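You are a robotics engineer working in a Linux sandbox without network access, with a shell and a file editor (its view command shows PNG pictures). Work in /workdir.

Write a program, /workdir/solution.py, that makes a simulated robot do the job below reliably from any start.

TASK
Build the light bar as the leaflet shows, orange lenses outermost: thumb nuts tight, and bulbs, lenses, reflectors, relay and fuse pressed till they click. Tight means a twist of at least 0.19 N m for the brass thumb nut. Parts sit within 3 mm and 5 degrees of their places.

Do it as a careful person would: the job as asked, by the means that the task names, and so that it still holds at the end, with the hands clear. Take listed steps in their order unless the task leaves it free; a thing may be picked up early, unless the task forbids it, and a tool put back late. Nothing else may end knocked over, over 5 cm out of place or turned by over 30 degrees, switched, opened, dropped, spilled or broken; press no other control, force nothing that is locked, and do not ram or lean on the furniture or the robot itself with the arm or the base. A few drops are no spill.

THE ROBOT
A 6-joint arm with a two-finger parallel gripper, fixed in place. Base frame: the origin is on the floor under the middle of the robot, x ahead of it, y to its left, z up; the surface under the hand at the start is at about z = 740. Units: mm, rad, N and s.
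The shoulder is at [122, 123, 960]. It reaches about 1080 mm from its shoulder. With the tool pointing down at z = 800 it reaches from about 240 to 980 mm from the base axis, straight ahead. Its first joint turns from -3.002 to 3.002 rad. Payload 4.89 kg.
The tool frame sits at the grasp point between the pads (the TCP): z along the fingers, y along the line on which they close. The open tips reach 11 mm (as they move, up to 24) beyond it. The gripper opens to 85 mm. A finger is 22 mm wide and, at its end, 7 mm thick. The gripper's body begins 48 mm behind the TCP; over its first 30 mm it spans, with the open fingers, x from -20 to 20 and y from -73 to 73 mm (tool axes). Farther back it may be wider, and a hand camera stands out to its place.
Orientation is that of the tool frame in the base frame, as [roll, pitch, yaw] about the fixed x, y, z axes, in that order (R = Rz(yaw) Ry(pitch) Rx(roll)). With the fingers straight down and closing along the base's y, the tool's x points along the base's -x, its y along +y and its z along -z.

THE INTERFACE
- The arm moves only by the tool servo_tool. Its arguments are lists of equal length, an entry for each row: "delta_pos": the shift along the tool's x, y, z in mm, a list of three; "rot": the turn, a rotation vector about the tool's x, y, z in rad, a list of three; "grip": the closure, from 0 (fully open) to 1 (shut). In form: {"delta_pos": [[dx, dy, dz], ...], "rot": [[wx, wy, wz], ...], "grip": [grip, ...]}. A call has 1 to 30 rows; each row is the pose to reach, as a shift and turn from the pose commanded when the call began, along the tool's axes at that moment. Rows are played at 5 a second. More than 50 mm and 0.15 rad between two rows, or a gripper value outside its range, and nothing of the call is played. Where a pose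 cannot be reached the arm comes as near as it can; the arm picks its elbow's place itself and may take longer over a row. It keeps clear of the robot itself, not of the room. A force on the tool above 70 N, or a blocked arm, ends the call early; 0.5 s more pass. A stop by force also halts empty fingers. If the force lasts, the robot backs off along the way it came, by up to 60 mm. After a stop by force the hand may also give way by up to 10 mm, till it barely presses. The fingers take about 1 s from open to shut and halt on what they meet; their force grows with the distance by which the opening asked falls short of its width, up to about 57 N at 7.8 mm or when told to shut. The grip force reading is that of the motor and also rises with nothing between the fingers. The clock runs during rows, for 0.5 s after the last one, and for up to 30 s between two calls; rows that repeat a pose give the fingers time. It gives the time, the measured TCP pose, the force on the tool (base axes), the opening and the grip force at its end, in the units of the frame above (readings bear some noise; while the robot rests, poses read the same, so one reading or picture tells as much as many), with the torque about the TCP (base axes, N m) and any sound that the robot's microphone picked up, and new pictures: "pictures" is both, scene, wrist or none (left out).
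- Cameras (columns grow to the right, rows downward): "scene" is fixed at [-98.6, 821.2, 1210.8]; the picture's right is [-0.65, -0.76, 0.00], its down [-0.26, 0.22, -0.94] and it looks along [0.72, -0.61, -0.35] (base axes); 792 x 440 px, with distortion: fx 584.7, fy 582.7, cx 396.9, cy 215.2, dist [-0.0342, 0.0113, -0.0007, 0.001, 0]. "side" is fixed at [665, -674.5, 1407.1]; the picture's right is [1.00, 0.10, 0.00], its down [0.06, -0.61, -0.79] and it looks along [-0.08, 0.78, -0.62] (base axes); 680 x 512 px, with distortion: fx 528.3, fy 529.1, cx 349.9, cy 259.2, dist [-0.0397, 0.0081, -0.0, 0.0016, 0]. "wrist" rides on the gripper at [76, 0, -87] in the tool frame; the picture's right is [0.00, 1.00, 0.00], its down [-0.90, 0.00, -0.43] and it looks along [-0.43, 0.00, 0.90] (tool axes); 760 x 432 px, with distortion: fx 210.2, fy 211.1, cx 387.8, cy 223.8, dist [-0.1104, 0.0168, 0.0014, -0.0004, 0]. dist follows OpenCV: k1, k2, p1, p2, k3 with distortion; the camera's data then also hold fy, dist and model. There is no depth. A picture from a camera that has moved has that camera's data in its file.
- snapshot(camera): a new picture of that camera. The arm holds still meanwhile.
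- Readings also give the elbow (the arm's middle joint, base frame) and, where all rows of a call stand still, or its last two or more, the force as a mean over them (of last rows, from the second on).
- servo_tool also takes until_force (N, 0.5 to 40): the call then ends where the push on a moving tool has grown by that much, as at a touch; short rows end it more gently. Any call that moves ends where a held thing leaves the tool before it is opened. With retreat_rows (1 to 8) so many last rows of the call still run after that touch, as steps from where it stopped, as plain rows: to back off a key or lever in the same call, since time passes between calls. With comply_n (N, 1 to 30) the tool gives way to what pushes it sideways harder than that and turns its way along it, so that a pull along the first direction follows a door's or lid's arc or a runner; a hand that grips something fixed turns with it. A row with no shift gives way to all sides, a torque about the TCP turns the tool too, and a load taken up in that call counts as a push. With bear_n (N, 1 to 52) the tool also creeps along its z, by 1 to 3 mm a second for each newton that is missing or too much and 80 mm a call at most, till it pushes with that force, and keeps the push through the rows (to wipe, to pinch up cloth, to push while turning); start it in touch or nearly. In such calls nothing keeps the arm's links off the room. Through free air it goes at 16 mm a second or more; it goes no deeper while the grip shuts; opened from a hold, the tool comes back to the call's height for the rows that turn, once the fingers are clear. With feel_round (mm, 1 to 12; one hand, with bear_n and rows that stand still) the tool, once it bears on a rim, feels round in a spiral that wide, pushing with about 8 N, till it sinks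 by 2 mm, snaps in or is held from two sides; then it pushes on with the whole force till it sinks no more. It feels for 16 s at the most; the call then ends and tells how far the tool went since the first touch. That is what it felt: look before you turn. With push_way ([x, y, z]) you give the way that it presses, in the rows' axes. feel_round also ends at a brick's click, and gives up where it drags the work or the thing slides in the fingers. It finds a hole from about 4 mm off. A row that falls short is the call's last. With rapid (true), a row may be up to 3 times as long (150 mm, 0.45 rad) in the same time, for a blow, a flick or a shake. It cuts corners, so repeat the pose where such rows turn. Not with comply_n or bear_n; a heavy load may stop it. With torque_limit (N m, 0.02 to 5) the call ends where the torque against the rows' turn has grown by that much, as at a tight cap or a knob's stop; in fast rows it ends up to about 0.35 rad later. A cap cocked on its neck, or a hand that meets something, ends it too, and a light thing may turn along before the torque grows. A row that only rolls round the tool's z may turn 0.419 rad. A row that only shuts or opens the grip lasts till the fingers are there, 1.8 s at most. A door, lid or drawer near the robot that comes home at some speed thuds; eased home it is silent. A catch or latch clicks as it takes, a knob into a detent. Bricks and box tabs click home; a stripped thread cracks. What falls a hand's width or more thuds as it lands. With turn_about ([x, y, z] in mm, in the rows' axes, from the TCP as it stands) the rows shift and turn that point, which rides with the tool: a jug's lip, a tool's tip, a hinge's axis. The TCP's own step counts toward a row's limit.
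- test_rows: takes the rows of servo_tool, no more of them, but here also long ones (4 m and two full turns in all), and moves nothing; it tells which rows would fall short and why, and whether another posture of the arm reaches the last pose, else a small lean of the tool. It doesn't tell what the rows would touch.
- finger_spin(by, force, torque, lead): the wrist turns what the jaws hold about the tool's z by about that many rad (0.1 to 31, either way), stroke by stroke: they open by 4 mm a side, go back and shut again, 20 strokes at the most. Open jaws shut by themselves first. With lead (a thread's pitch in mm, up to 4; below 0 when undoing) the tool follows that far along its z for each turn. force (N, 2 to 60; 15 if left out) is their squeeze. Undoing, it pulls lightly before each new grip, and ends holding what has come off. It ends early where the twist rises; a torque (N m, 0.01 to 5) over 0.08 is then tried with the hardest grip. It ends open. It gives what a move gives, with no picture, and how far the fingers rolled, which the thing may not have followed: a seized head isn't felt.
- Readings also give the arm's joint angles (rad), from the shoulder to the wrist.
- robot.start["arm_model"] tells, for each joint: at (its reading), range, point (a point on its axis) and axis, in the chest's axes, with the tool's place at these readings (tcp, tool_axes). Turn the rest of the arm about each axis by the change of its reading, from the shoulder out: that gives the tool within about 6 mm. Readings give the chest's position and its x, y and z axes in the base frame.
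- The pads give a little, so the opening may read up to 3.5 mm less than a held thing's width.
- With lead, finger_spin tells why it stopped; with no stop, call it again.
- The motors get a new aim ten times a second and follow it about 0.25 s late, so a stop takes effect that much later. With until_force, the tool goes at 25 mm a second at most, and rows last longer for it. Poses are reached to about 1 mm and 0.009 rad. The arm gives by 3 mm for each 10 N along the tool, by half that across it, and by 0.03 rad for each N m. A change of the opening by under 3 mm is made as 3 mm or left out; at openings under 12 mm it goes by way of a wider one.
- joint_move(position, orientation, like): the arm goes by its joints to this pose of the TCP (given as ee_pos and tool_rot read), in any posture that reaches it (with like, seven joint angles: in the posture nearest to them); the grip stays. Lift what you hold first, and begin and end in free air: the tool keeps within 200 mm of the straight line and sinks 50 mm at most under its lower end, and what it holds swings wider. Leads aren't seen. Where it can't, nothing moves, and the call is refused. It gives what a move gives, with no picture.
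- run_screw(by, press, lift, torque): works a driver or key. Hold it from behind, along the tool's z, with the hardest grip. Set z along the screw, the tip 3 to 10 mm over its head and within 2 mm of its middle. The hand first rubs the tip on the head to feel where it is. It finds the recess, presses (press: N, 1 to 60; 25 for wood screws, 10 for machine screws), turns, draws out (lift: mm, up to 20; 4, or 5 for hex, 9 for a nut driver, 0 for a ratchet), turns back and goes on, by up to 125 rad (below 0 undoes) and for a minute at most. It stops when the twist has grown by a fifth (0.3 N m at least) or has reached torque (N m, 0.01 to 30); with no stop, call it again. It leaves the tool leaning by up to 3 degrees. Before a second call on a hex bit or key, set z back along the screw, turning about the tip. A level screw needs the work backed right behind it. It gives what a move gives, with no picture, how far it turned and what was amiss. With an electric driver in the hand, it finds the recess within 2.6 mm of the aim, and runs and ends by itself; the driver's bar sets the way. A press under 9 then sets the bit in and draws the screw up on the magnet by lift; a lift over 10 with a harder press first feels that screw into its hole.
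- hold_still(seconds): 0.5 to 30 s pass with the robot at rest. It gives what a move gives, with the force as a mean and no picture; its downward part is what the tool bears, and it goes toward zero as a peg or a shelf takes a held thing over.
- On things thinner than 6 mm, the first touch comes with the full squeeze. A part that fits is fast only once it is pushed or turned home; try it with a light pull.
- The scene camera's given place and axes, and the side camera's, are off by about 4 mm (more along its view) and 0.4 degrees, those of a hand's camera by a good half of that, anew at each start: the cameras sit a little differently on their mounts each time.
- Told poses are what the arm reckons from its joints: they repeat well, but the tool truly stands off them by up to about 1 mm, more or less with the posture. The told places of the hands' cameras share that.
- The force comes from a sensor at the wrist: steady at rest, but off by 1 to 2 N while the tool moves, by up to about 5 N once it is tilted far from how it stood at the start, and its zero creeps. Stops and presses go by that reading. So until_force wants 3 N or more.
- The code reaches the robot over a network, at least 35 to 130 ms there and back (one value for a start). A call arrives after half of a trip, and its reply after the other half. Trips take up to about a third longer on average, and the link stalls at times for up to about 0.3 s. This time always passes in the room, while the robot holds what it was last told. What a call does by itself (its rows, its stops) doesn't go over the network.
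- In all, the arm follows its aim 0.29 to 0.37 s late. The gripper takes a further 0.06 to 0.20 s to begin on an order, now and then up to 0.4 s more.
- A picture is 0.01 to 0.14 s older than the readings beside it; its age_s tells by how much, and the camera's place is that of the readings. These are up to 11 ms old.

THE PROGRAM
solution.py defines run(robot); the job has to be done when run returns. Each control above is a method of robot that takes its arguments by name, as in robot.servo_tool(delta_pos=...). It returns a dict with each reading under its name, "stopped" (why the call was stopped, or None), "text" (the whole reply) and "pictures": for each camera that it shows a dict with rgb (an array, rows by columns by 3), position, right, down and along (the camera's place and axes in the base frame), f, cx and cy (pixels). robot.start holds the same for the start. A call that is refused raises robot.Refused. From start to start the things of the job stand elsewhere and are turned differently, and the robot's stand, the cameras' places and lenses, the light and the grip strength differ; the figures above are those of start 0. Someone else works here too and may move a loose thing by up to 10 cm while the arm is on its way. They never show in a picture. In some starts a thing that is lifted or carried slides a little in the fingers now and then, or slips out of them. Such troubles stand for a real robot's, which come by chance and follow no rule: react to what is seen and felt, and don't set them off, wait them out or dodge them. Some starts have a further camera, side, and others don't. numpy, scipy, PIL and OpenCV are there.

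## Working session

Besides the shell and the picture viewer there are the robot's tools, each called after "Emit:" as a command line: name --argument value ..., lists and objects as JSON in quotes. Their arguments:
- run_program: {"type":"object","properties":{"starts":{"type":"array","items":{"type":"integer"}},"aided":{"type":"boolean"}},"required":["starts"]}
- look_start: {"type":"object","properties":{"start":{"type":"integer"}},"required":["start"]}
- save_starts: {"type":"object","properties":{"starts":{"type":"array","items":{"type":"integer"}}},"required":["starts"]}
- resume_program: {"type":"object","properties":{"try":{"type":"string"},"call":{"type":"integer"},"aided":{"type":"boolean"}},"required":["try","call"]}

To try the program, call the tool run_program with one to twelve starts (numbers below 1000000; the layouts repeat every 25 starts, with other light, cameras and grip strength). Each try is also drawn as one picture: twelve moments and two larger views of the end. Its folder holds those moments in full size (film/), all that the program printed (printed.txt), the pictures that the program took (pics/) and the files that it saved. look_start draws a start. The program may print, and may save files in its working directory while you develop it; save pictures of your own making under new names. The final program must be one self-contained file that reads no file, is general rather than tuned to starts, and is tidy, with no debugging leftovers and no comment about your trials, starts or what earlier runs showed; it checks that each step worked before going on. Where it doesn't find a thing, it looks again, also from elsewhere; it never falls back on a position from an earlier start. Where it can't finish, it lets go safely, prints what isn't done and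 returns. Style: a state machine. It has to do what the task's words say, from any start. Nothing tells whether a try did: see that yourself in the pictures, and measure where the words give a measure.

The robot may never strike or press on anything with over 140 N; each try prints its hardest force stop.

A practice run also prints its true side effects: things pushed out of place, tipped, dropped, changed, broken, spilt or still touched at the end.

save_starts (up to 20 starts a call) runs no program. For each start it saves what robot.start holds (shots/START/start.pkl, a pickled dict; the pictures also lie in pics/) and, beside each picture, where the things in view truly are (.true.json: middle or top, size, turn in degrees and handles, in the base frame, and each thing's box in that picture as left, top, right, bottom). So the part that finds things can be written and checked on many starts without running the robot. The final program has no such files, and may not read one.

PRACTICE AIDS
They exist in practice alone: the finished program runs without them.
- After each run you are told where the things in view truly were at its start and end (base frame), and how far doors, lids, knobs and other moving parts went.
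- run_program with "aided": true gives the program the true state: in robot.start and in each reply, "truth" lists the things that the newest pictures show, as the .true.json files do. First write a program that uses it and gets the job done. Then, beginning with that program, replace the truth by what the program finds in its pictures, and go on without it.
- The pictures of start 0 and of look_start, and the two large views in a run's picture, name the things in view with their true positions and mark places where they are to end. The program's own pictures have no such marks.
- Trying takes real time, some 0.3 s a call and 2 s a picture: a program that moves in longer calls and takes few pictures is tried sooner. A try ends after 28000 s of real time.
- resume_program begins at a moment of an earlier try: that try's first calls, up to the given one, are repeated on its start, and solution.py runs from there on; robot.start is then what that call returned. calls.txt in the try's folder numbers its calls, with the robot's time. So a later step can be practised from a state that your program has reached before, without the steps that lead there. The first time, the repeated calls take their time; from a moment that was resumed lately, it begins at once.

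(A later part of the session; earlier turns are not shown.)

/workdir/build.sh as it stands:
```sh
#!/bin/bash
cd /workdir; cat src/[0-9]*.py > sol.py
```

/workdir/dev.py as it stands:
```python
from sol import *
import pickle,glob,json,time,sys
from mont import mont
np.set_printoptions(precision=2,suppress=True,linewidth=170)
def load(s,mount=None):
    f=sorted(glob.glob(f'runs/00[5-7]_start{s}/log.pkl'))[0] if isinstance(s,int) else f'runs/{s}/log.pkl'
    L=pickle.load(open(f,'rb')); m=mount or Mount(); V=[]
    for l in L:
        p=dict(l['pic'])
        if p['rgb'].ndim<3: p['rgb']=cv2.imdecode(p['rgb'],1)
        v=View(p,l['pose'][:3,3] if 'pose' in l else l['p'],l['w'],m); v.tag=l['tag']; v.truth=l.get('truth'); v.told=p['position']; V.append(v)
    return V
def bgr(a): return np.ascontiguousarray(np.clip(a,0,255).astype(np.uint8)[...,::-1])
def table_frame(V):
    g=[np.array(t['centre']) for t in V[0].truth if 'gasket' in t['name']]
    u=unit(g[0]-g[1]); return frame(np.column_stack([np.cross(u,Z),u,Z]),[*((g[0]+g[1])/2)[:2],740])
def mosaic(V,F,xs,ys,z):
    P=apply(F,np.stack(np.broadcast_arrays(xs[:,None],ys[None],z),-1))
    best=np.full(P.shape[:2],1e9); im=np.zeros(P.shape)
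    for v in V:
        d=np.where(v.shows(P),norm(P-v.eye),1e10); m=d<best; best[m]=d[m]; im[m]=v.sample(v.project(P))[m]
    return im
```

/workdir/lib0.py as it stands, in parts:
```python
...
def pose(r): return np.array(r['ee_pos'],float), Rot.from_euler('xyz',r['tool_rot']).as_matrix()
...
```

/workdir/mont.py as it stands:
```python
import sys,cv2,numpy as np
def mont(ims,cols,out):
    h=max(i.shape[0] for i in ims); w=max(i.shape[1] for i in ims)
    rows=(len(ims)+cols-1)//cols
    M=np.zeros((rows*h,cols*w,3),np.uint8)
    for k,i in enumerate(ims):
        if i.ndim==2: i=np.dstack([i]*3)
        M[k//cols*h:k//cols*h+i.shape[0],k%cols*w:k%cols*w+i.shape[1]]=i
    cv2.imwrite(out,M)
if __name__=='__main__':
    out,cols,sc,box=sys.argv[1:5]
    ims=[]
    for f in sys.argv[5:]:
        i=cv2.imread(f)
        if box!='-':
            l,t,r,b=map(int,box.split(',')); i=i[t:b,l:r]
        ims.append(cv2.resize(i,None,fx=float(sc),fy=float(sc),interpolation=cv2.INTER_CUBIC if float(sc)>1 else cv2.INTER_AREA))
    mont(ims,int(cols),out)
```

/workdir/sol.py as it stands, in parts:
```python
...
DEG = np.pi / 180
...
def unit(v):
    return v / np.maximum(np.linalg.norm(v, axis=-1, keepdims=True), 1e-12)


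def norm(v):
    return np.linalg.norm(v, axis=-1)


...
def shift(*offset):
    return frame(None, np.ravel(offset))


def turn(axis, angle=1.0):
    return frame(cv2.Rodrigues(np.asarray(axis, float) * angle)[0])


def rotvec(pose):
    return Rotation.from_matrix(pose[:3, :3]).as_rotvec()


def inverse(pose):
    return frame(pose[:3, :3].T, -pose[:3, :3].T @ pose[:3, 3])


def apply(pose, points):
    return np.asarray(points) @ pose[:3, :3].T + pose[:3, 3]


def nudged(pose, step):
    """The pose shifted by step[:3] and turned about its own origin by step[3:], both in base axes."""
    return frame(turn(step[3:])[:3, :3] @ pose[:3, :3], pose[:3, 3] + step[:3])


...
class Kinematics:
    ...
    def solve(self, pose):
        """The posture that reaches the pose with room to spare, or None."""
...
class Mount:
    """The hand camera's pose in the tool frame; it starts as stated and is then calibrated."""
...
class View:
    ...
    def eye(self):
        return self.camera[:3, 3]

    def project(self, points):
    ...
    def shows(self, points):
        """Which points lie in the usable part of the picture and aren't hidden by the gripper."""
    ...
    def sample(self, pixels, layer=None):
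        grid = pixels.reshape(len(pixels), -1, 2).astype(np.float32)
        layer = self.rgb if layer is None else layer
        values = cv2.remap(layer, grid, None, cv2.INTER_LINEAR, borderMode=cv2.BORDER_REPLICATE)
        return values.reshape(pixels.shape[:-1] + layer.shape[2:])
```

View /workdir/v/a.png

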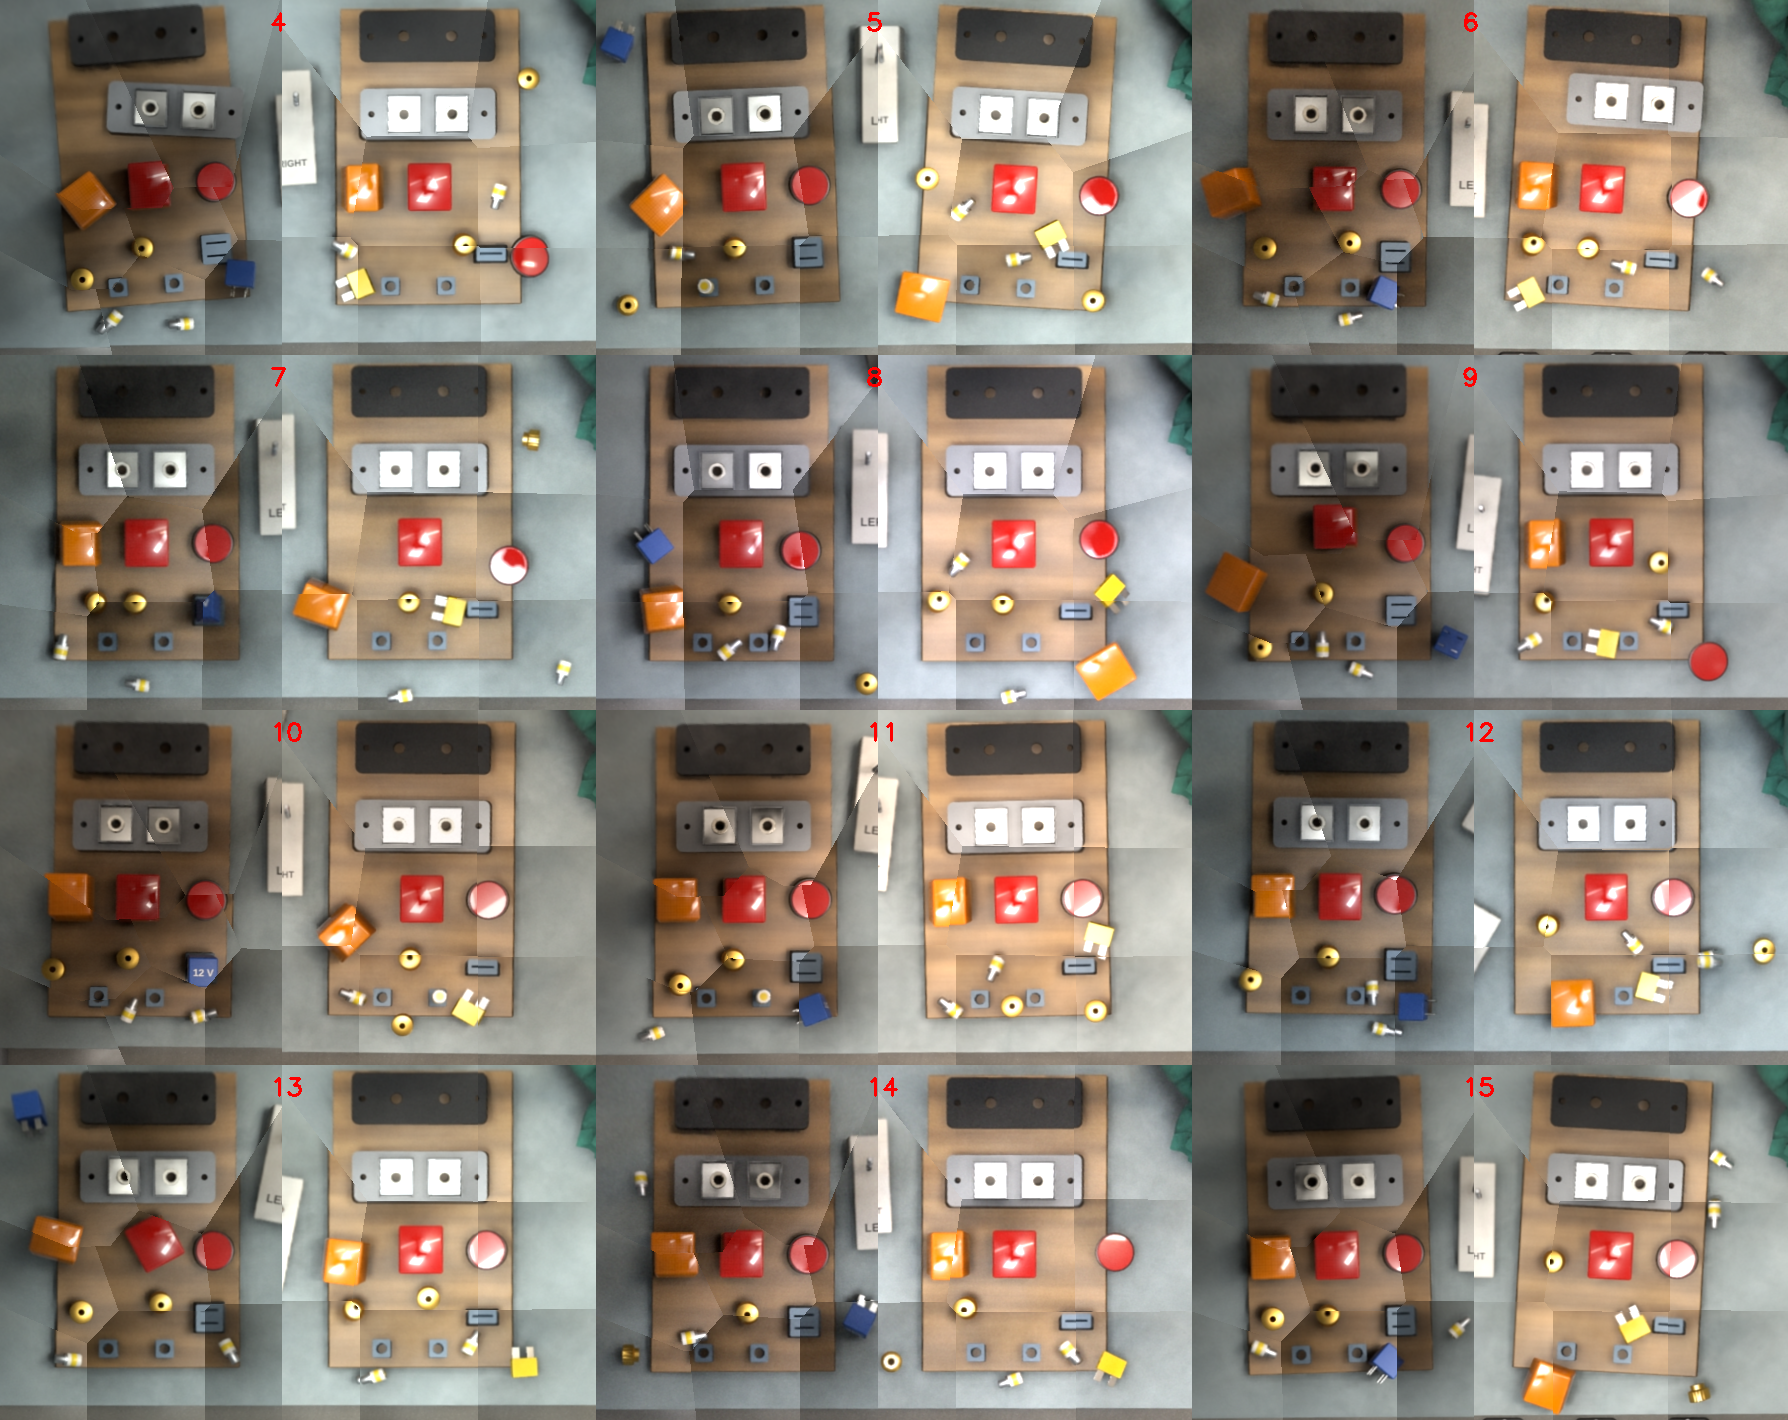

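View /workdir/v/b.png

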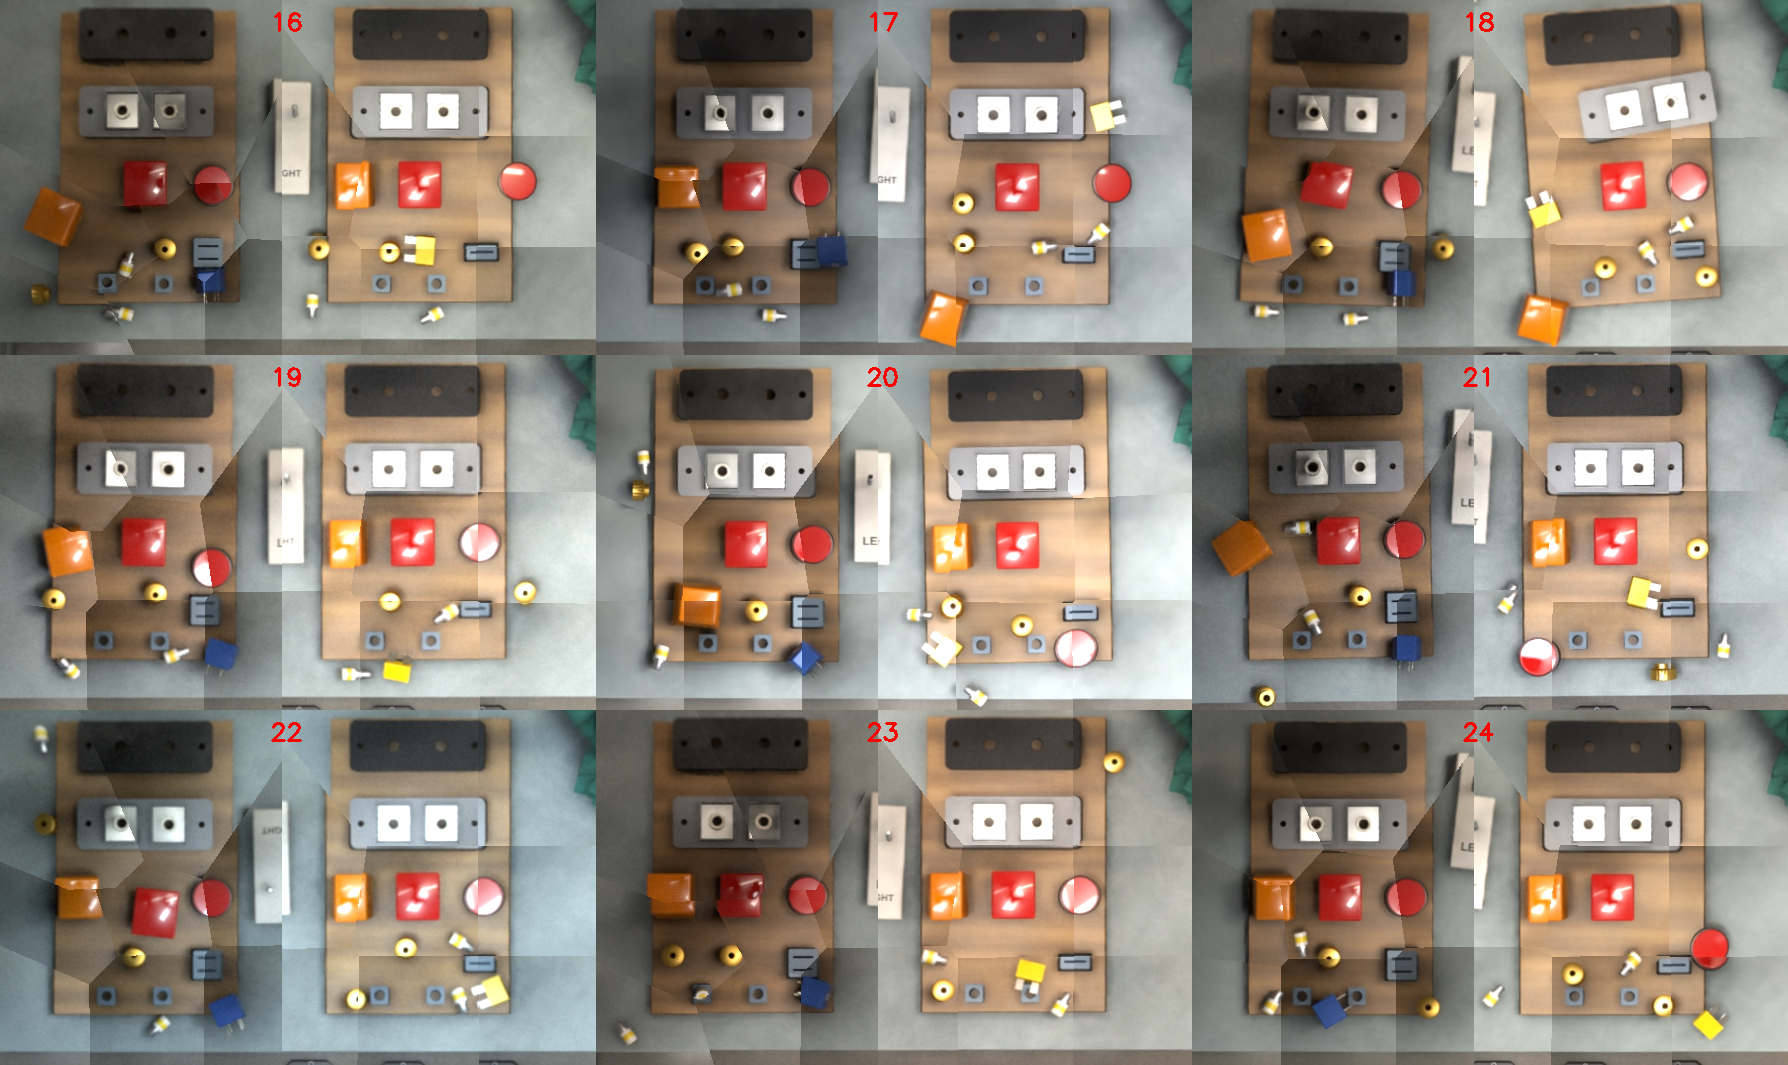

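```bash
cd /workdir
cat > src/30_solids.py <<'EOF'
# ---------------------------------------------------------------- solid models

class Solid:
    """A convex body: a rectangle (half sizes `core`) grown by the radius r at each height z of its profile.

    `paint` names the colour of the bottom, of each band of the profile and of the top. A `boxy` solid has
    sharp upright edges, `soft` lists the rings of the profile that show only in outline, and a solid with a
    single ring is a flat mark.
    """

    def __init__(self, profile, paint, core=(0, 0), at=(0, 0), boxy=False, soft=(), facing=1):
        self.profile, self.soft, self.boxy, self.flat = np.array(profile, float), soft, boxy, len(profile) == 1
        self.paint = [paint] * (len(profile) + 1) if isinstance(paint, str) else paint
        quarter = [45] if boxy else np.linspace(0, 90, 4) if any(core) else np.arange(0, 90, 15)
        angles = (np.arange(4)[:, None] * 90 + quarter).ravel() * DEG
        corners = np.repeat([[1, 1], [-1, 1], [-1, -1], [1, -1]], len(quarter), axis=0) * np.array(core) + at
        outward = np.column_stack([np.cos(angles), np.sin(angles)]) * (np.sqrt(2) if boxy else 1)
        self.rings = np.array([np.insert(corners + r * outward, 2, z, axis=1) for z, r in self.profile])
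        self.chords = np.roll(self.rings, -1, axis=1) - self.rings
        walls = unit(np.cross(self.chords[:-1], np.diff(self.rings, axis=0)))
        cap = np.tile(Z * facing, (1, len(angles), 1))
        self.normals = np.concatenate([cap if self.flat else -cap, walls, cap])
        self.planes = np.vstack([walls.reshape(-1, 3), -Z, Z])
        self.limits = np.append((walls * self.rings[:-1]).sum(-1), [-self.profile[0, 0], self.profile[-1, 0]])
        self.middle = self.rings[[0, -1]].mean((0, 1))
        self.radius = norm(self.rings - self.middle).max()

    def edges(self, step):
        """Rows of point, direction, both faces' normals, length and whether it shows off the outline too."""
        def rows(start, chord, first, second, sharp):
            count = max(1, round(norm(chord) / step))
            return [[*(start + chord * (k + 0.5) / count), *unit(chord), *first, *second, norm(chord) / count, sharp]
                    for k in range(count)]

        found = []
        for j, i in np.ndindex(self.rings.shape[:2]):
            point, above = self.rings[j, i], self.normals[j + 1]
            found += rows(point, self.chords[j, i], self.normals[j, i], above[i], j not in self.soft)
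            if j + 1 < len(self.rings):
                found += rows(point, self.rings[j + 1, i] - point, above[i - 1], above[i], self.boxy)
        return np.array(found)

    def faces(self, step):
        """Evenly spread points of the surface, with their normals and the names of their colours."""
        def spread(length):
            count = max(1, round(length / step))
            return (np.arange(count) + 0.5) / count

        found = []
        for j in range(len(self.rings) - 1):
            run = np.append(0, np.cumsum(norm(self.chords[j])))
            for along in spread(run[-1]) * run[-1]:
                i = np.searchsorted(run, along) - 1
                low, high = self.rings[j:j + 2, i] + self.chords[j:j + 2, i] * (along - run[i]) / (run[i + 1] - run[i])
                found += [(low + (high - low) * k, self.normals[j + 1, i], self.paint[j + 1])
                          for k in spread(norm(high - low))]
        for j in (-1,) if self.flat else (0, -1):
            low, size = self.rings[j].min(0), np.ptp(self.rings[j], axis=0)
            grid = low + size * [(u, v, 0) for u in spread(size[0]) for v in spread(size[1])]
            found += [(point, self.normals[j, 0], self.paint[j]) for point in grid[self.within(grid, j) > 0.5]]
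        return [np.array(column) for column in zip(*found)] or [np.zeros((0, 3)), np.zeros((0, 3)), np.zeros(0, str)]

    def within(self, points, ring):
        inward = unit(np.cross(Z, self.chords[ring]))
        return (points @ inward.T - (self.rings[ring] * inward).sum(1)).min(1)

    def covers(self, points):
        if self.flat:
            return (np.abs(points[:, 2] - self.profile[0, 0]) < 0.2) & (self.within(points, 0) > -0.5)
        return (points @ self.planes.T - self.limits).max(1) < 0.1

    def span(self, origins, ways, inset=0.0):
        """Where the lines origin + t * way enter and leave the solid; they miss it if they leave first."""
        room, rate = self.limits - inset - origins @ self.planes.T, ways @ self.planes.T
        crossing = room / np.where(np.abs(rate) < 1e-9, 1e-9, rate)
        return (np.where(rate <= -1e-9, crossing, -np.inf).max(-1), np.where(rate > -1e-9, crossing, np.inf).min(-1))


def box(size, heights, paint, at=(0, 0), corner=0):
    """A block; `corner` is the radius of its upright edges."""
    radius = corner or 0.3
    return Solid([(z, radius) for z in heights], paint, np.array(size) / 2 - radius, at, boxy=not corner)


def drum(diameter, heights, paint, at=(0, 0), facing=1):
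    return Solid([(z, diameter / 2) for z in heights], paint, at=at, facing=facing)


class Model:
    """A rigid thing made of solids, sampled along its edges and over its faces."""

    def __init__(self, solids, step):
        self.solids = [solid for solid in solids if not solid.flat]
        edges = np.vstack([solid.edges(step) for solid in solids])
        self.points, self.ways, self.sides = edges[:, :3], edges[:, 3:6], edges[:, 6:12].reshape(-1, 2, 3)
        self.lengths, self.sharp = edges[:, 12], edges[:, 13] > 0
        faces = []
        for solid in solids:
            columns = solid.faces(1.5 * step)
            hidden = np.zeros(len(columns[0]), bool)
            for other in solids:
                if other is not solid and not solid.flat:
                    hidden |= other.covers(columns[0])
            faces.append([column[~hidden] for column in columns])
        self.skin, self.normals, self.paint = (np.concatenate(column) for column in zip(*faces))
        self.corners = np.vstack([solid.rings.reshape(-1, 3) for solid in self.solids])
        self.cloud = np.vstack([self.skin, self.points[self.sharp], self.corners])
        self.middle = (self.corners.min(0) + self.corners.max(0)) / 2
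        self.radius = norm(self.corners - self.middle).max()

    def hides(self, points, eye):
        """Which of the points can't be seen from the eye (all in the model's frame)."""
        hidden, ways = np.zeros(len(points), bool), unit(eye - points)
        for solid in self.solids:
            offset = solid.middle - points
            near = np.flatnonzero((offset ** 2).sum(1) - (offset * ways).sum(1) ** 2 < solid.radius ** 2)
            if len(near):
                enter, leave = solid.span(points[near], ways[near], 0.12)
                hidden[near] |= leave > np.maximum(enter, 0)
        return hidden

    def outline(self, eye):
        """The edge samples that face the eye as an outline, a crease or a change of colour."""
        front = np.einsum("nsk,nk->ns", self.sides, eye - self.points) > 0
        return np.flatnonzero((front[:, 0] ^ front[:, 1]) | (self.sharp & front.all(1)))


@dataclass(eq=False)
class Thing:
    model: Model
    pose: np.ndarray

    @property
    def middle(self):
        return apply(self.pose, self.model.middle)

    @property
    def cloud(self):
        return apply(self.pose, self.model.cloud)

    def hides(self, points, eye):
        back = inverse(self.pose)
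        return self.model.hides(apply(back, points), apply(back, eye))


EOF
cat > src/40_fit.py <<'EOF'
# ---------------------------------------------------------------- fitting models to pictures

def visible(points, view, things):
    shown = view.shows(points)
    for thing in things:
        if shown.any():
            shown[shown] = ~thing.hides(points[shown], view.eye)
    return shown


class Tracing:
    """The edges of a thing that one view shows, and the picture's edges that lie nearest to them."""

    def __init__(self, thing, view, others):
        index = thing.model.outline(apply(inverse(thing.pose), view.eye))
        self.index = index[visible(apply(thing.pose, thing.model.points[index]), view, [thing, *others])]
        self.model, self.view = thing.model, view

    def match(self, pose, reach):
        """Searches `reach` pixels to both sides of each edge sample. Sets, for each of them: its place, the
        picture's shift for a shift in space, the offset found, its weight, and how well the edge is borne out."""
        self.points = apply(pose, self.model.points[self.index])
        pixel, *moved = self.view.project(self.points + np.vstack([np.zeros(3), np.eye(3) / 4])[:, None])
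        jacobian = np.stack(moved - pixel, axis=-1) * 4
        along = np.einsum("nik,nk->ni", jacobian, self.model.ways[self.index] @ pose[:3, :3].T)
        self.length = norm(along) * self.model.lengths[self.index]
        along = unit(along)
        across = along[:, ::-1] * [1, -1]
        self.slope = np.einsum("ni,nik->nk", across, jacobian)
        steps = np.arange(-reach - 1, reach + 1.1, 0.5)
        strip = self.view.sample(pixel[:, None, None] + across[:, None, None] * steps[:, None]
                                 + along[:, None, None] * np.array([-0.75, 0.75])[:, None, None])
        profile = strip[:, 0] + strip[:, 1]
        rise = ((profile[:, 2:] - profile[:, :-2]) ** 2).sum(-1) / 4
        skew = ((strip[:, 1, 1:-1] - strip[:, 0, 1:-1]) ** 2).sum(-1) / 2.25
        contrast = np.maximum(rise - 2 * skew, 0) / (rise + (2.5 + 0.006 * profile[:, 1:-1].sum(-1)) ** 2)
        left, peak, right = rise[:, :-2], rise[:, 1:-1], rise[:, 2:]
        offset = steps[2:-2] + 0.25 * (right - left) / np.maximum(2 * peak - left - right, 1e-6)
        strength = contrast[:, 1:-1] * ((peak >= left) & (peak > right))
        best = np.arange(len(pixel)), (strength * np.exp(-(offset / reach) ** 2)).argmax(1)
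        self.offset = np.clip(offset[best], -reach, reach)
        self.support = strength[best] * np.exp(-(self.offset / 1.0) ** 2)
        self.weight = strength[best] * self.length / (1 + (3 * self.offset / reach) ** 2)
        gap = pixel[cKDTree(pixel).query(pixel, min(7, len(pixel)))[1]] - pixel[:, None]
        beside, ahead = np.abs((gap * across[:, None]).sum(-1)), np.abs((gap * along[:, None]).sum(-1))
        self.weight[((beside > 0.4 + 0.5 * ahead) & (beside < 3)).any(1)] *= 0.25
        return self

    def rows(self, pivot):
        return np.hstack([self.slope, np.cross(self.points - pivot, self.slope)])


def trace(thing, views, others):
    tracings = [Tracing(thing, view, others) for view in views]
    return [tracing for tracing in tracings if len(tracing.index) > 5]


def solve_step(rows, offsets, weights, stiffness, drift):
    """A least-squares step that also pulls back the drift from the first guess, as stiffly as given."""
    weighted = rows.T * weights
    return np.linalg.solve(weighted @ rows + stiffness, weighted @ offsets - stiffness @ drift)


def leeway(*sigmas, axes=np.eye(3)):
    """The stiffness that lets a fit shift and turn about this much along and about the given axes."""
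    both = np.kron(np.eye(2), axes)
    return both @ np.diag(np.array(sigmas, float) ** -2) @ both.T


FREE = leeway(5, 5, 5, 0.3, 0.3, 0.3)
LEVEL = leeway(5, 5, 1, 1e-4, 1e-4, 0.3)
SLIDING = leeway(5, 5, 0.01, 1e-5, 1e-5, 0.3)


def fit(thing, views, others=(), stiffness=FREE, reaches=(4, 3, 2, 2), rounds=2):
    """Moves the thing till its edges lie on those of the pictures. Returns the share of them that do."""
    drift, tracings = np.zeros(6), []
    for reach in reaches:
        tracings = trace(thing, views, others)
        for _ in range(rounds if tracings else 0):
            pivot = thing.middle
            rows = np.vstack([tracing.match(thing.pose, reach).rows(pivot) for tracing in tracings])
            step = solve_step(rows, np.concatenate([t.offset for t in tracings]),
                              np.concatenate([t.weight for t in tracings]), stiffness, drift)
            thing.pose = shift(pivot + step[:3]) @ turn(step[3:]) @ shift(-pivot) @ thing.pose
            drift += step
    return sum(t.support @ t.length for t in tracings) / (sum(t.length.sum() for t in tracings) + 10)


def calibrate(mount, thing, views):
    """Finds how the camera sits on the hand from views of one thing with the hand turned and leaning."""
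    stiffness = np.diag(np.array([10, 10, 3, 0.01, 0.01, 0.1, 3, 3, 3, 0.01, 0.01, 0.01]) ** -2.0)
    drift = np.zeros(12)
    for reach in (10, 8, 6, 4, 3, 2, 2, 2):
        tracings = [tracing.match(thing.pose, reach) for tracing in trace(thing, views, ())]
        rows = np.vstack([np.hstack([t.rows(thing.pose[:3, 3]),
                                     -t.rows(t.view.eye) @ np.kron(np.eye(2), t.view.tool[:3, :3])])
                          for t in tracings])
        step = solve_step(rows, np.concatenate([t.offset for t in tracings]),
                          np.concatenate([t.weight for t in tracings]), stiffness, drift)
        thing.pose, mount.pose = nudged(thing.pose, step[:6]), nudged(mount.pose, step[6:])
        drift += step


EOF
cat > src/35_models.py <<'EOF'
# ---------------------------------------------------------------- the kit

BAR_TOP, BOARD_TOP = 12.0, 9.0
LAMPS = [(-140, 28), (140, 28)]
STUDS = [(x + dx, y) for x, y in LAMPS for dx in (-62, 62)]
PEGS = [(-140, -35), (140, -35)]
RELAY_SOCKET, FUSE_SOCKET = (0, 28), (0, -30)
BAYS = (-26, 26)

BAR = Model([box((440, 130), (0, BAR_TOP), "white"),
             box((34, 34), (BAR_TOP, 26), "black", RELAY_SOCKET, 3),
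             box((38, 17), (BAR_TOP, 28), "black", FUSE_SOCKET, 3),
             *[drum(5, (BAR_TOP, 40), "steel", at) for at in STUDS],
             *[drum(8, (BAR_TOP, 19), "black", at) for at in PEGS],
             *[drum(8, [BAR_TOP], "brass", (x + dx, y)) for x, y in LAMPS for dx in BAYS]], 3)


def board(holder, height):
    return Model([box((196, 322), (0, BOARD_TOP), "wood"),
                  box(holder, (BOARD_TOP, height), "grey", (68, -105), 3),
                  *[box((20, 20), (BOARD_TOP, 17), "grey", (x, -139), 3) for x in (-43, 19)],
                  *[drum(11, [17], "black", (x, -139)) for x in (-43, 19)]], 3)


BOARDS = [board((32, 32), 19), board((35, 16), 19)]
GASKET = Model([box((148, 56), (0, 4), "black", corner=8),
                *[drum(6.5, [4], "any", (x, 0)) for x in (-62, 62)],
                *[drum(12, [4], "any", (x, 0)) for x in BAYS]], 2.5)
BACK = Model([box((148, 56), (0, 11), "grey", corner=8),
              *[box((39, 43), (11, 15), "steel", (x, 0)) for x in BAYS],
              *[drum(6.5, [11], "any", (x, 0)) for x in (-62, 62)],
              *[drum(10.5, [15], "any", (x, 0)) for x in BAYS]], 2.5)
NUT = Model([drum(15, (0, 3), "brass"),
             Solid([(3, 7), (5, 11.5), (16, 11.5), (18, 3)], "brass", soft=(0,)),
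             drum(7, [0], "black", facing=-1)], 1.5)
BULB = Model([drum(9, (0, 11), "steel"),
              Solid([(11, 6.5), (13, 7), (17, 7), (23, 7), (27, 7), (28, 6)],
                    ["steel", "steel", "white", "yellow", "white", "white", "yellow"], soft=(1, 4, 5))], 1.3)
RED_LENS, ORANGE_LENS = (Model([Solid([(0, 3), (26.5, 3), (28.3, 2.3), (29, 0.5)], colour, (19, 21), soft=(1, 2, 3))], 2)
                         for colour in ("red", "orange"))
REFLECTOR = Model([drum(44, (0, 7), "black"), drum(41, (7, 10), "red")], 2)
RELAY = Model([box((28, 28), (11, 37), "blue"),
               *[box((6.3, 0.8), (0, 11), "steel", (x, y)) for x in (-7, 7) for y in (-7, 7)]], 1.5)
FUSE = Model([box((29, 9), (12, 34), "yellow"), *[box((8, 0.8), (0, 12), "steel", (x, 0)) for x in (-8.5, 8.5)]], 1.5)


EOF
cat >> dev.py <<'EOF'
def draw(things,v,X,half,size=300,flip=True,dots=True):
    u,w=v.project(np.array(X,float)); h=half*v.focal[0]/norm(np.array(X)-v.eye)
    s=size/(2*h); M=np.array([[s,0,size/2-s*u],[0,s,size/2-s*w]])
    im=cv2.warpAffine(v.rgb,M,(size,size),flags=cv2.INTER_CUBIC); im=bgr(im*min(2.2,120/im.mean()))
    for t in things:
        tr=Tracing(t,v,[o for o in things if o is not t])
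        for p in v.project(apply(t.pose,t.model.points[tr.index])):
            cv2.circle(im,tuple(np.round((M@[*p,1])*16).astype(int)),12,(0,255,0),-1,cv2.LINE_AA,4)
    return np.ascontiguousarray(im[::-1,::-1]) if flip else im
def truepose(t,model):
    return shift(t['centre'])@turn(Z,t['yaw']*DEG)@shift(-model.middle)
def measure(sets,sel,names):
    """sets: (thing,views,others); sel(P,ways)->mask; names: dict name-> fn(P)->displacement field"""
    A=[];b=[];W=[]
    for th,V,O in sets:
        for t in trace(th,V,O):
            t.match(th.pose,3); P=th.model.points[t.index]; m=sel(P,th.model.ways[t.index])
            if m.sum()==0: continue
            g=t.slope[m]@th.pose[:3,:3]
            A.append(np.column_stack([(f(P[m])*g).sum(1) for f in names.values()])); b.append(t.offset[m]); W.append(t.weight[m]*(1+t.offset[m]**2))
    A=np.vstack(A);b=np.concatenate(b);W=np.concatenate(W); x=np.zeros(A.shape[1])
    for sg in (2,1,.5,.4,.4,.4):
        w=W/(1+((A@x-b)/sg)**2); x=np.linalg.solve((A.T*w)@A+np.eye(len(x))*.1,(A.T*w)@b)
    return ' '.join(f'{k}{v:+.2f}' for k,v in zip(names,x))+f'  n={len(b)} res={np.median(np.abs(A@x-b)):.2f}'
def ring(sets,z,at=(0,0),rad=1e3,rin=0,round_=False):
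    c=np.array([*at,0]); sel=lambda P,w:(np.abs(P[:,2]-z)<.01)&(norm(P[:,:2]-at)<rad)&(norm(P[:,:2]-at)>rin)&(np.abs(w[:,2])<.01)
    n={'dx':lambda P:X,'dy':lambda P:Y,'dz':lambda P:Z}
    P=sets[0][0].model.points; P=P[sel(P,sets[0][0].model.ways)]; h=np.abs(P-c).max(0)
    if round_: n['dD']=lambda P:unit((P-c)*[1,1,0])/2
    else: n['dX']=lambda P:(P-c)*X/h[0]/2; n['dY']=lambda P:(P-c)*Y/h[1]/2
    print('ring z',z,at,2*h[:2],measure(sets,sel,n))
EOF
./build.sh; cat > t1.py <<'EOF'
from dev import *
sets=[];M={}
for s in range(25):
    V=load(s); B=[v for v in V if v.tag=='bar']; bar=Thing(BAR,truepose(V[0].truth[0],BAR)); m=V[0].mount; t0=time.time()
    calibrate(m,bar,B); sc=fit(bar,B); D=inverse(Mount.STATED)@m.pose; M[s]=(m.pose,bar.pose)
    per=[]
    for v in B:
        b=Thing(BAR,bar.pose); fit(b,[v],reaches=(3,2)); per.append(np.r_[b.middle-bar.middle,1000*rotvec(b.pose@inverse(bar.pose))])
    if s<12: print(s,f'{sc:.2f}',m.pose[:3,3]-Mount.STATED[:3,3],1000*rotvec(D),'bar',bar.middle-V[0].truth[0]['centre'],1000*bar.pose[:2,2],'sd',np.std(per,0),f'{time.time()-t0:.1f}')
    sets.append((bar,B,()))
pickle.dump(M,open('mounts.pkl','wb'))
ring(sets,BAR_TOP,rin=64.9); 
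for so in BAR.solids[1:]:
    ring(sets,so.profile[-1,0],tuple(so.middle[:2].round(1).tolist()),25,round_=len(so.rings[0])==24)
for x,y in LAMPS:
    for d in BAYS: ring(sets,BAR_TOP,(x+d,y),6,round_=True)
EOF
python3 t1.py
```

```text
0 0.53 [ 0.67  0.09 -3.35] [-1.92 -2.68 -0.39] bar [ 0.49 -1.01  0.54] [-5.65 -1.04] sd [ 0.47  0.36  1.06  3.77 13.08  1.23] 0.6
1 0.56 [-1.27  1.95  0.98] [-1.61  0.77  3.37] bar [-0.5   0.2   0.07] [-3.94 -1.29] sd [0.4  0.28 0.74 3.1  9.65 1.19] 0.6
2 0.54 [ 1.98 -0.99 -1.44] [-0.17  0.47  1.45] bar [-0.4  -0.86  1.13] [-5.9  -0.43] sd [ 0.42  0.26  0.85  3.44 13.12  0.61] 0.6
3 0.57 [-1.23  2.07  0.76] [-2.65  0.18  1.72] bar [-0.55  0.    0.04] [-2.34  1.27] sd [ 0.53  0.42  0.92  4.29 18.56  0.93] 0.6
4 0.57 [ 1.22  0.64 -0.35] [-2.34 -3.64  1.52] bar [-0.19 -0.99  0.04] [-4.75  1.58] sd [ 0.39  0.36  0.83  2.51 10.14  1.17] 0.6
5 0.56 [0.74 1.97 2.03] [-4.29 -0.21 -1.51] bar [ 0.01 -1.26 -0.28] [-0.44 -1.37] sd [0.41 0.58 0.86 9.46 8.64 1.03] 0.6
6 0.55 [-1.38 -0.56 -2.08] [-1.05  0.25  0.85] bar [ 0.37 -0.84  1.28] [-9.15 -0.  ] sd [0.34 0.26 0.8  3.24 9.28 0.44] 0.6
7 0.55 [ 0.01  1.11 -0.25] [-2.44  0.31  4.58] bar [0.11 0.27 1.01] [-6.76  1.29] sd [ 0.46  0.3   0.93  3.12 11.89  1.13] 0.6
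8 0.54 [ 0.13 -1.08  0.89] [-5.15 -0.89  0.72] bar [ 0.01 -0.8   0.02] [-2.41 -0.17] sd [ 0.25  0.57  1.06 11.66 12.57  1.21] 0.6
9 0.52 [0.34 0.55 1.72] [-1.34  0.55  1.45] bar [-0.34 -0.74  0.26] [-5.    0.11] sd [ 0.48  0.41  0.91  4.18 14.35  0.98] 0.6
10 0.54 [-0.69 -0.27 -2.59] [-3.73  2.95  3.38] bar [-0.27 -0.05  0.61] [-7.04 -0.4 ] sd [ 0.42  0.33  0.85  3.07 12.28  0.52] 0.6
11 0.52 [-0.4  -0.23 -2.94] [-4.32 -0.19  0.97] bar [-1.18 -0.41  0.19] [-4.95  1.15] sd [ 0.42  0.29  0.8   2.83 10.93  0.81] 0.6
ring z 12.0 (0, 0) [440. 130.] dx-0.30 dy+0.02 dz-0.10 dX+1.32 dY-0.39  n=69485 res=0.26
ring z 26.0 (0.0, 28.0) [34. 34.] dx-0.24 dy+2.27 dz+0.06 dX+0.14 dY+0.21  n=8400 res=0.33
ring z 28.0 (0.0, -30.0) [38. 17.] dx-0.31 dy+0.06 dz-0.72 dX-1.74 dY-0.90  n=7350 res=0.31
ring z 40.0 (-202.0, 28.0) [4.91 4.91] dx+0.60 dy-1.74 dz+0.55 dD-0.33  n=1770 res=1.98
ring z 40.0 (-78.0, 28.0) [4.91 4.91] dx-0.60 dy-1.05 dz-1.16 dD-0.26  n=3324 res=1.41
ring z 40.0 (78.0, 28.0) [4.91 4.91] dx-0.10 dy-1.49 dz-0.29 dD-1.30  n=3044 res=0.64
ring z 40.0 (202.0, 28.0) [4.91 4.91] dx+0.24 dy-1.47 dz-0.23 dD-1.22  n=2432 res=0.68
ring z 19.0 (-140.0, -35.0) [7.86 7.86] dx-0.53 dy-1.04 dz+0.19 dD-0.28  n=3139 res=0.43
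ring z 19.0 (140.0, -35.0) [7.86 7.86] dx+0.21 dy-0.90 dz+0.16 dD-0.45  n=3502 res=0.42
ring z 12.0 (-166, 28) [7.86 7.86] dx-0.82 dy-1.80 dz+1.67 dD-0.98  n=2316 res=0.30
ring z 12.0 (-114, 28) [7.86 7.86] dx-0.73 dy-1.85 dz+1.63 dD-0.70  n=2819 res=0.24
ring z 12.0 (114, 28) [7.86 7.86] dx+0.07 dy-1.65 dz+1.47 dD-0.53  n=3328 res=0.23
ring z 12.0 (166, 28) [7.86 7.86] dx+0.31 dy-1.57 dz+1.39 dD-0.66  n=3173 res=0.25
```

```bash
cd /workdir; sed -i 's/LAMPS = .*/LAMPS = [(-140, 26), (140, 26)]/; s/^PEGS = .*/PEGS = [(-140, -36), (140, -36)]/; s/^RELAY_SOCKET, FUSE_SOCKET = .*/RELAY_SOCKET, FUSE_SOCKET = (0, 30), (0, -30)/; s/box((38, 17), (BAR_TOP, 28)/box((36, 16), (BAR_TOP, 27)/' src/35_models.py; ./build.sh; cat > t2.py <<'EOF'
from dev import *
V=load('004_start0'); B=[v for v in V if v.tag in('bar','barlow')]; m=V[0].mount
bar=Thing(BAR,shift(701,177,740)@turn(Z,-92*DEG)); calibrate(m,bar,B); print(m.pose[:3,3],bar.pose)
ims=[]
for at,z,h,vs in [((-78,26),25,25,(2,12,14,16)),((140,-36),14,14,(10,11,14,15)),((0,30),20,35,(2,1,15,16)),((0,-30),20,30,(2,1,15,16)),((215,-60),8,25,(10,11,14,15)),((166,26),12,14,(10,11,14,15))]:
    ims+=[draw([bar],B[i],apply(bar.pose,[*at,z]),h,220) for i in vs]
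mont(ims,8,'v/a.png')
EOF
python3 t2.py
```

```text
[ 76.3    0.41 -90.32] [[ -0.03   1.    -0.   701.49]
 [ -1.    -0.03  -0.   176.38]
 [ -0.     0.     1.   740.63]
 [  0.     0.     0.     1.  ]]
```

View /workdir/v/a.png

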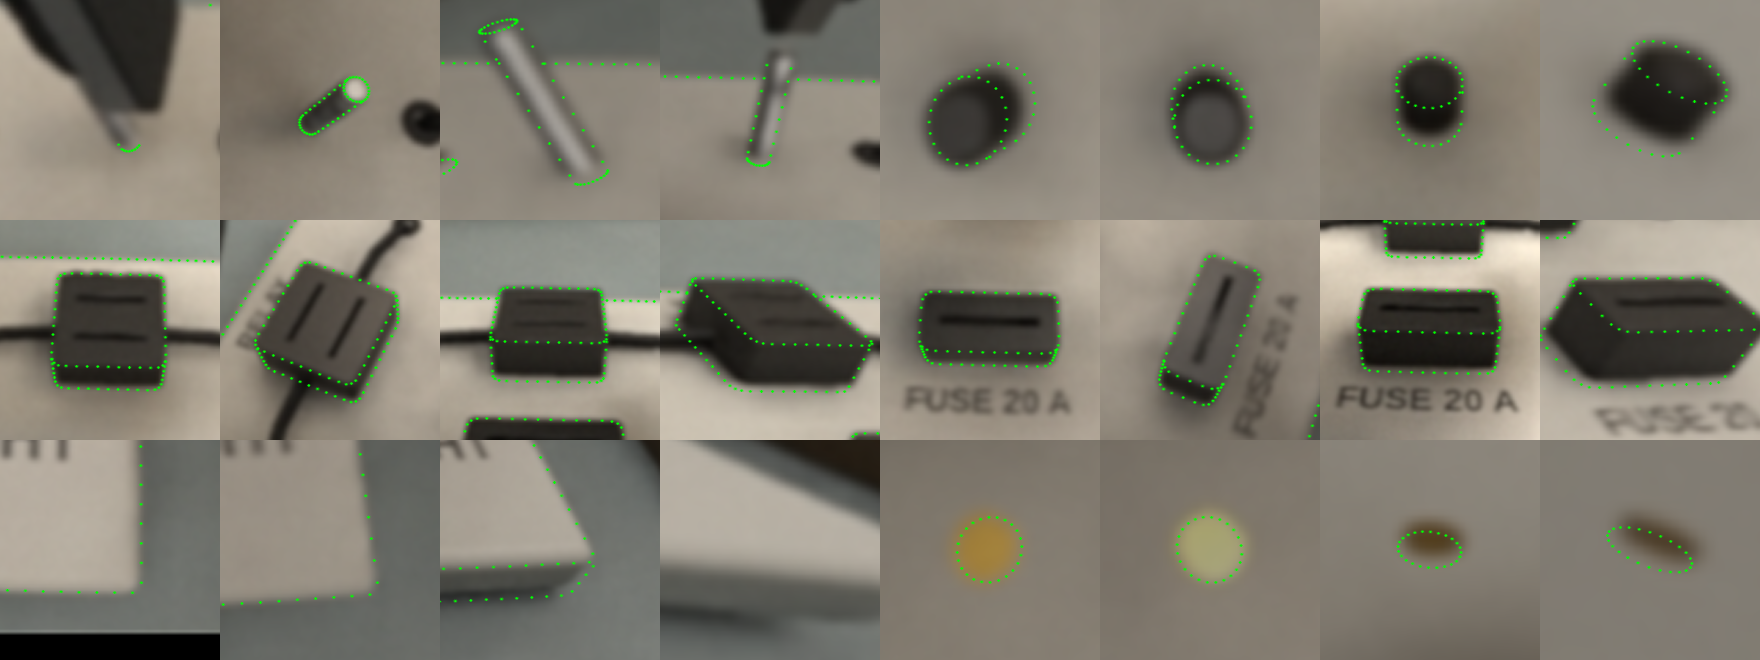

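```bash
cd /workdir; python3 - <<'EOF'
import re
s=open('src/35_models.py').read()
s=s.replace('BAR_TOP, BOARD_TOP = 12.0','BAR_TOP, BOARD_TOP = 14.0').replace('box((440, 130), (0, BAR_TOP), "white")','box((440, 130), (2, BAR_TOP - 0.4), "white")')
open('src/35_models.py','w').write(s)
EOF
sed -i 's/^ring(sets,BAR_TOP,rin/ring(sets,BAR_TOP-.4,rin/; s/if s<12/if s<8/' t1.py; ./build.sh; python3 t1.py
```

```text
0 0.62 [ 0.79 -0.41 -2.59] [-2.22 -0.4  -4.1 ] bar [ 0.65 -0.55 -0.17] [-1.19 -1.66] sd [0.33 0.3  0.8  2.67 6.95 0.34] 0.6
1 0.63 [-1.11  1.93  0.54] [-1.29  0.98  1.89] bar [-0.14  0.47  0.28] [ 6.14 -1.23] sd [0.16 0.18 0.59 2.1  8.17 0.44] 0.6
2 0.62 [ 1.8  -1.39 -0.66] [ 0.7   2.28 -1.96] bar [-0.24 -0.37  0.4 ] [ 0.82 -0.21] sd [ 0.28  0.21  0.64  2.17 10.07  0.6 ] 0.6
3 0.65 [-1.44  1.82  1.19] [-1.68  1.26  0.06] bar [-0.37  0.27 -0.63] [2.32 1.64] sd [0.28 0.25 0.67 1.53 5.65 0.56] 0.6
4 0.64 [0.88 0.12 0.  ] [-0.77 -1.5  -1.24] bar [ 0.   -0.65 -0.45] [1.17 1.34] sd [0.34 0.41 0.7  1.09 5.94 0.66] 0.6
5 0.65 [0.76 2.07 0.37] [-3.48 -0.78 -0.91] bar [ 0.25 -1.04  0.87] [6.88 6.33] sd [0.22 0.24 0.49 7.7  6.23 0.88] 0.6
6 0.63 [-1.39 -0.46 -1.89] [-0.31 -0.13 -0.32] bar [ 0.69 -0.52  1.  ] [0.94 0.09] sd [0.33 0.11 0.48 2.52 8.19 0.53] 0.6
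7 0.63 [-0.15  0.68  0.34] [-1.55  2.23  1.49] bar [0.27 0.68 0.31] [-1.52  1.19] sd [0.34 0.26 0.67 1.67 6.37 0.53] 0.5
ring z 13.6 (0, 0) [440. 130.] dx-0.05 dy-0.02 dz-0.47 dX+1.24 dY-0.38  n=48393 res=0.21
ring z 26.0 (0.0, 30.0) [34. 34.] dx+0.02 dy+0.20 dz+1.24 dX+0.08 dY+0.05  n=8397 res=0.26
ring z 27.0 (0.0, -30.0) [36. 16.] dx+0.00 dy-0.19 dz+1.18 dX+0.15 dY+0.12  n=6650 res=0.35
ring z 40.0 (-202.0, 26.0) [4.91 4.91] dx-0.65 dy-0.15 dz+0.57 dD+0.03  n=1792 res=1.69
ring z 40.0 (-78.0, 26.0) [4.91 4.91] dx-0.31 dy+0.06 dz+0.46 dD-0.99  n=3341 res=0.63
ring z 40.0 (78.0, 26.0) [4.91 4.91] dx+0.14 dy+0.22 dz+0.75 dD-1.21  n=3118 res=0.84
ring z 40.0 (202.0, 26.0) [4.91 4.91] dx+0.78 dy+0.24 dz+0.18 dD+0.46  n=2491 res=1.07
ring z 19.0 (-140.0, -36.0) [7.86 7.86] dx-0.37 dy-0.31 dz+0.92 dD-0.19  n=3167 res=0.37
ring z 19.0 (140.0, -36.0) [7.86 7.86] dx+0.64 dy-0.09 dz+0.49 dD+0.13  n=3506 res=0.45
ring z 14.0 (-166, 26) [7.86 7.86] dx-0.86 dy+0.07 dz+0.69 dD-0.73  n=2338 res=0.20
ring z 14.0 (-114, 26) [7.86 7.86] dx-0.58 dy-0.03 dz+0.77 dD-0.49  n=2802 res=0.18
ring z 14.0 (114, 26) [7.86 7.86] dx+0.46 dy+0.13 dz+0.85 dD-0.46  n=3361 res=0.22
ring z 14.0 (166, 26) [7.86 7.86] dx+0.66 dy+0.16 dz+0.85 dD-0.46  n=3191 res=0.22
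```

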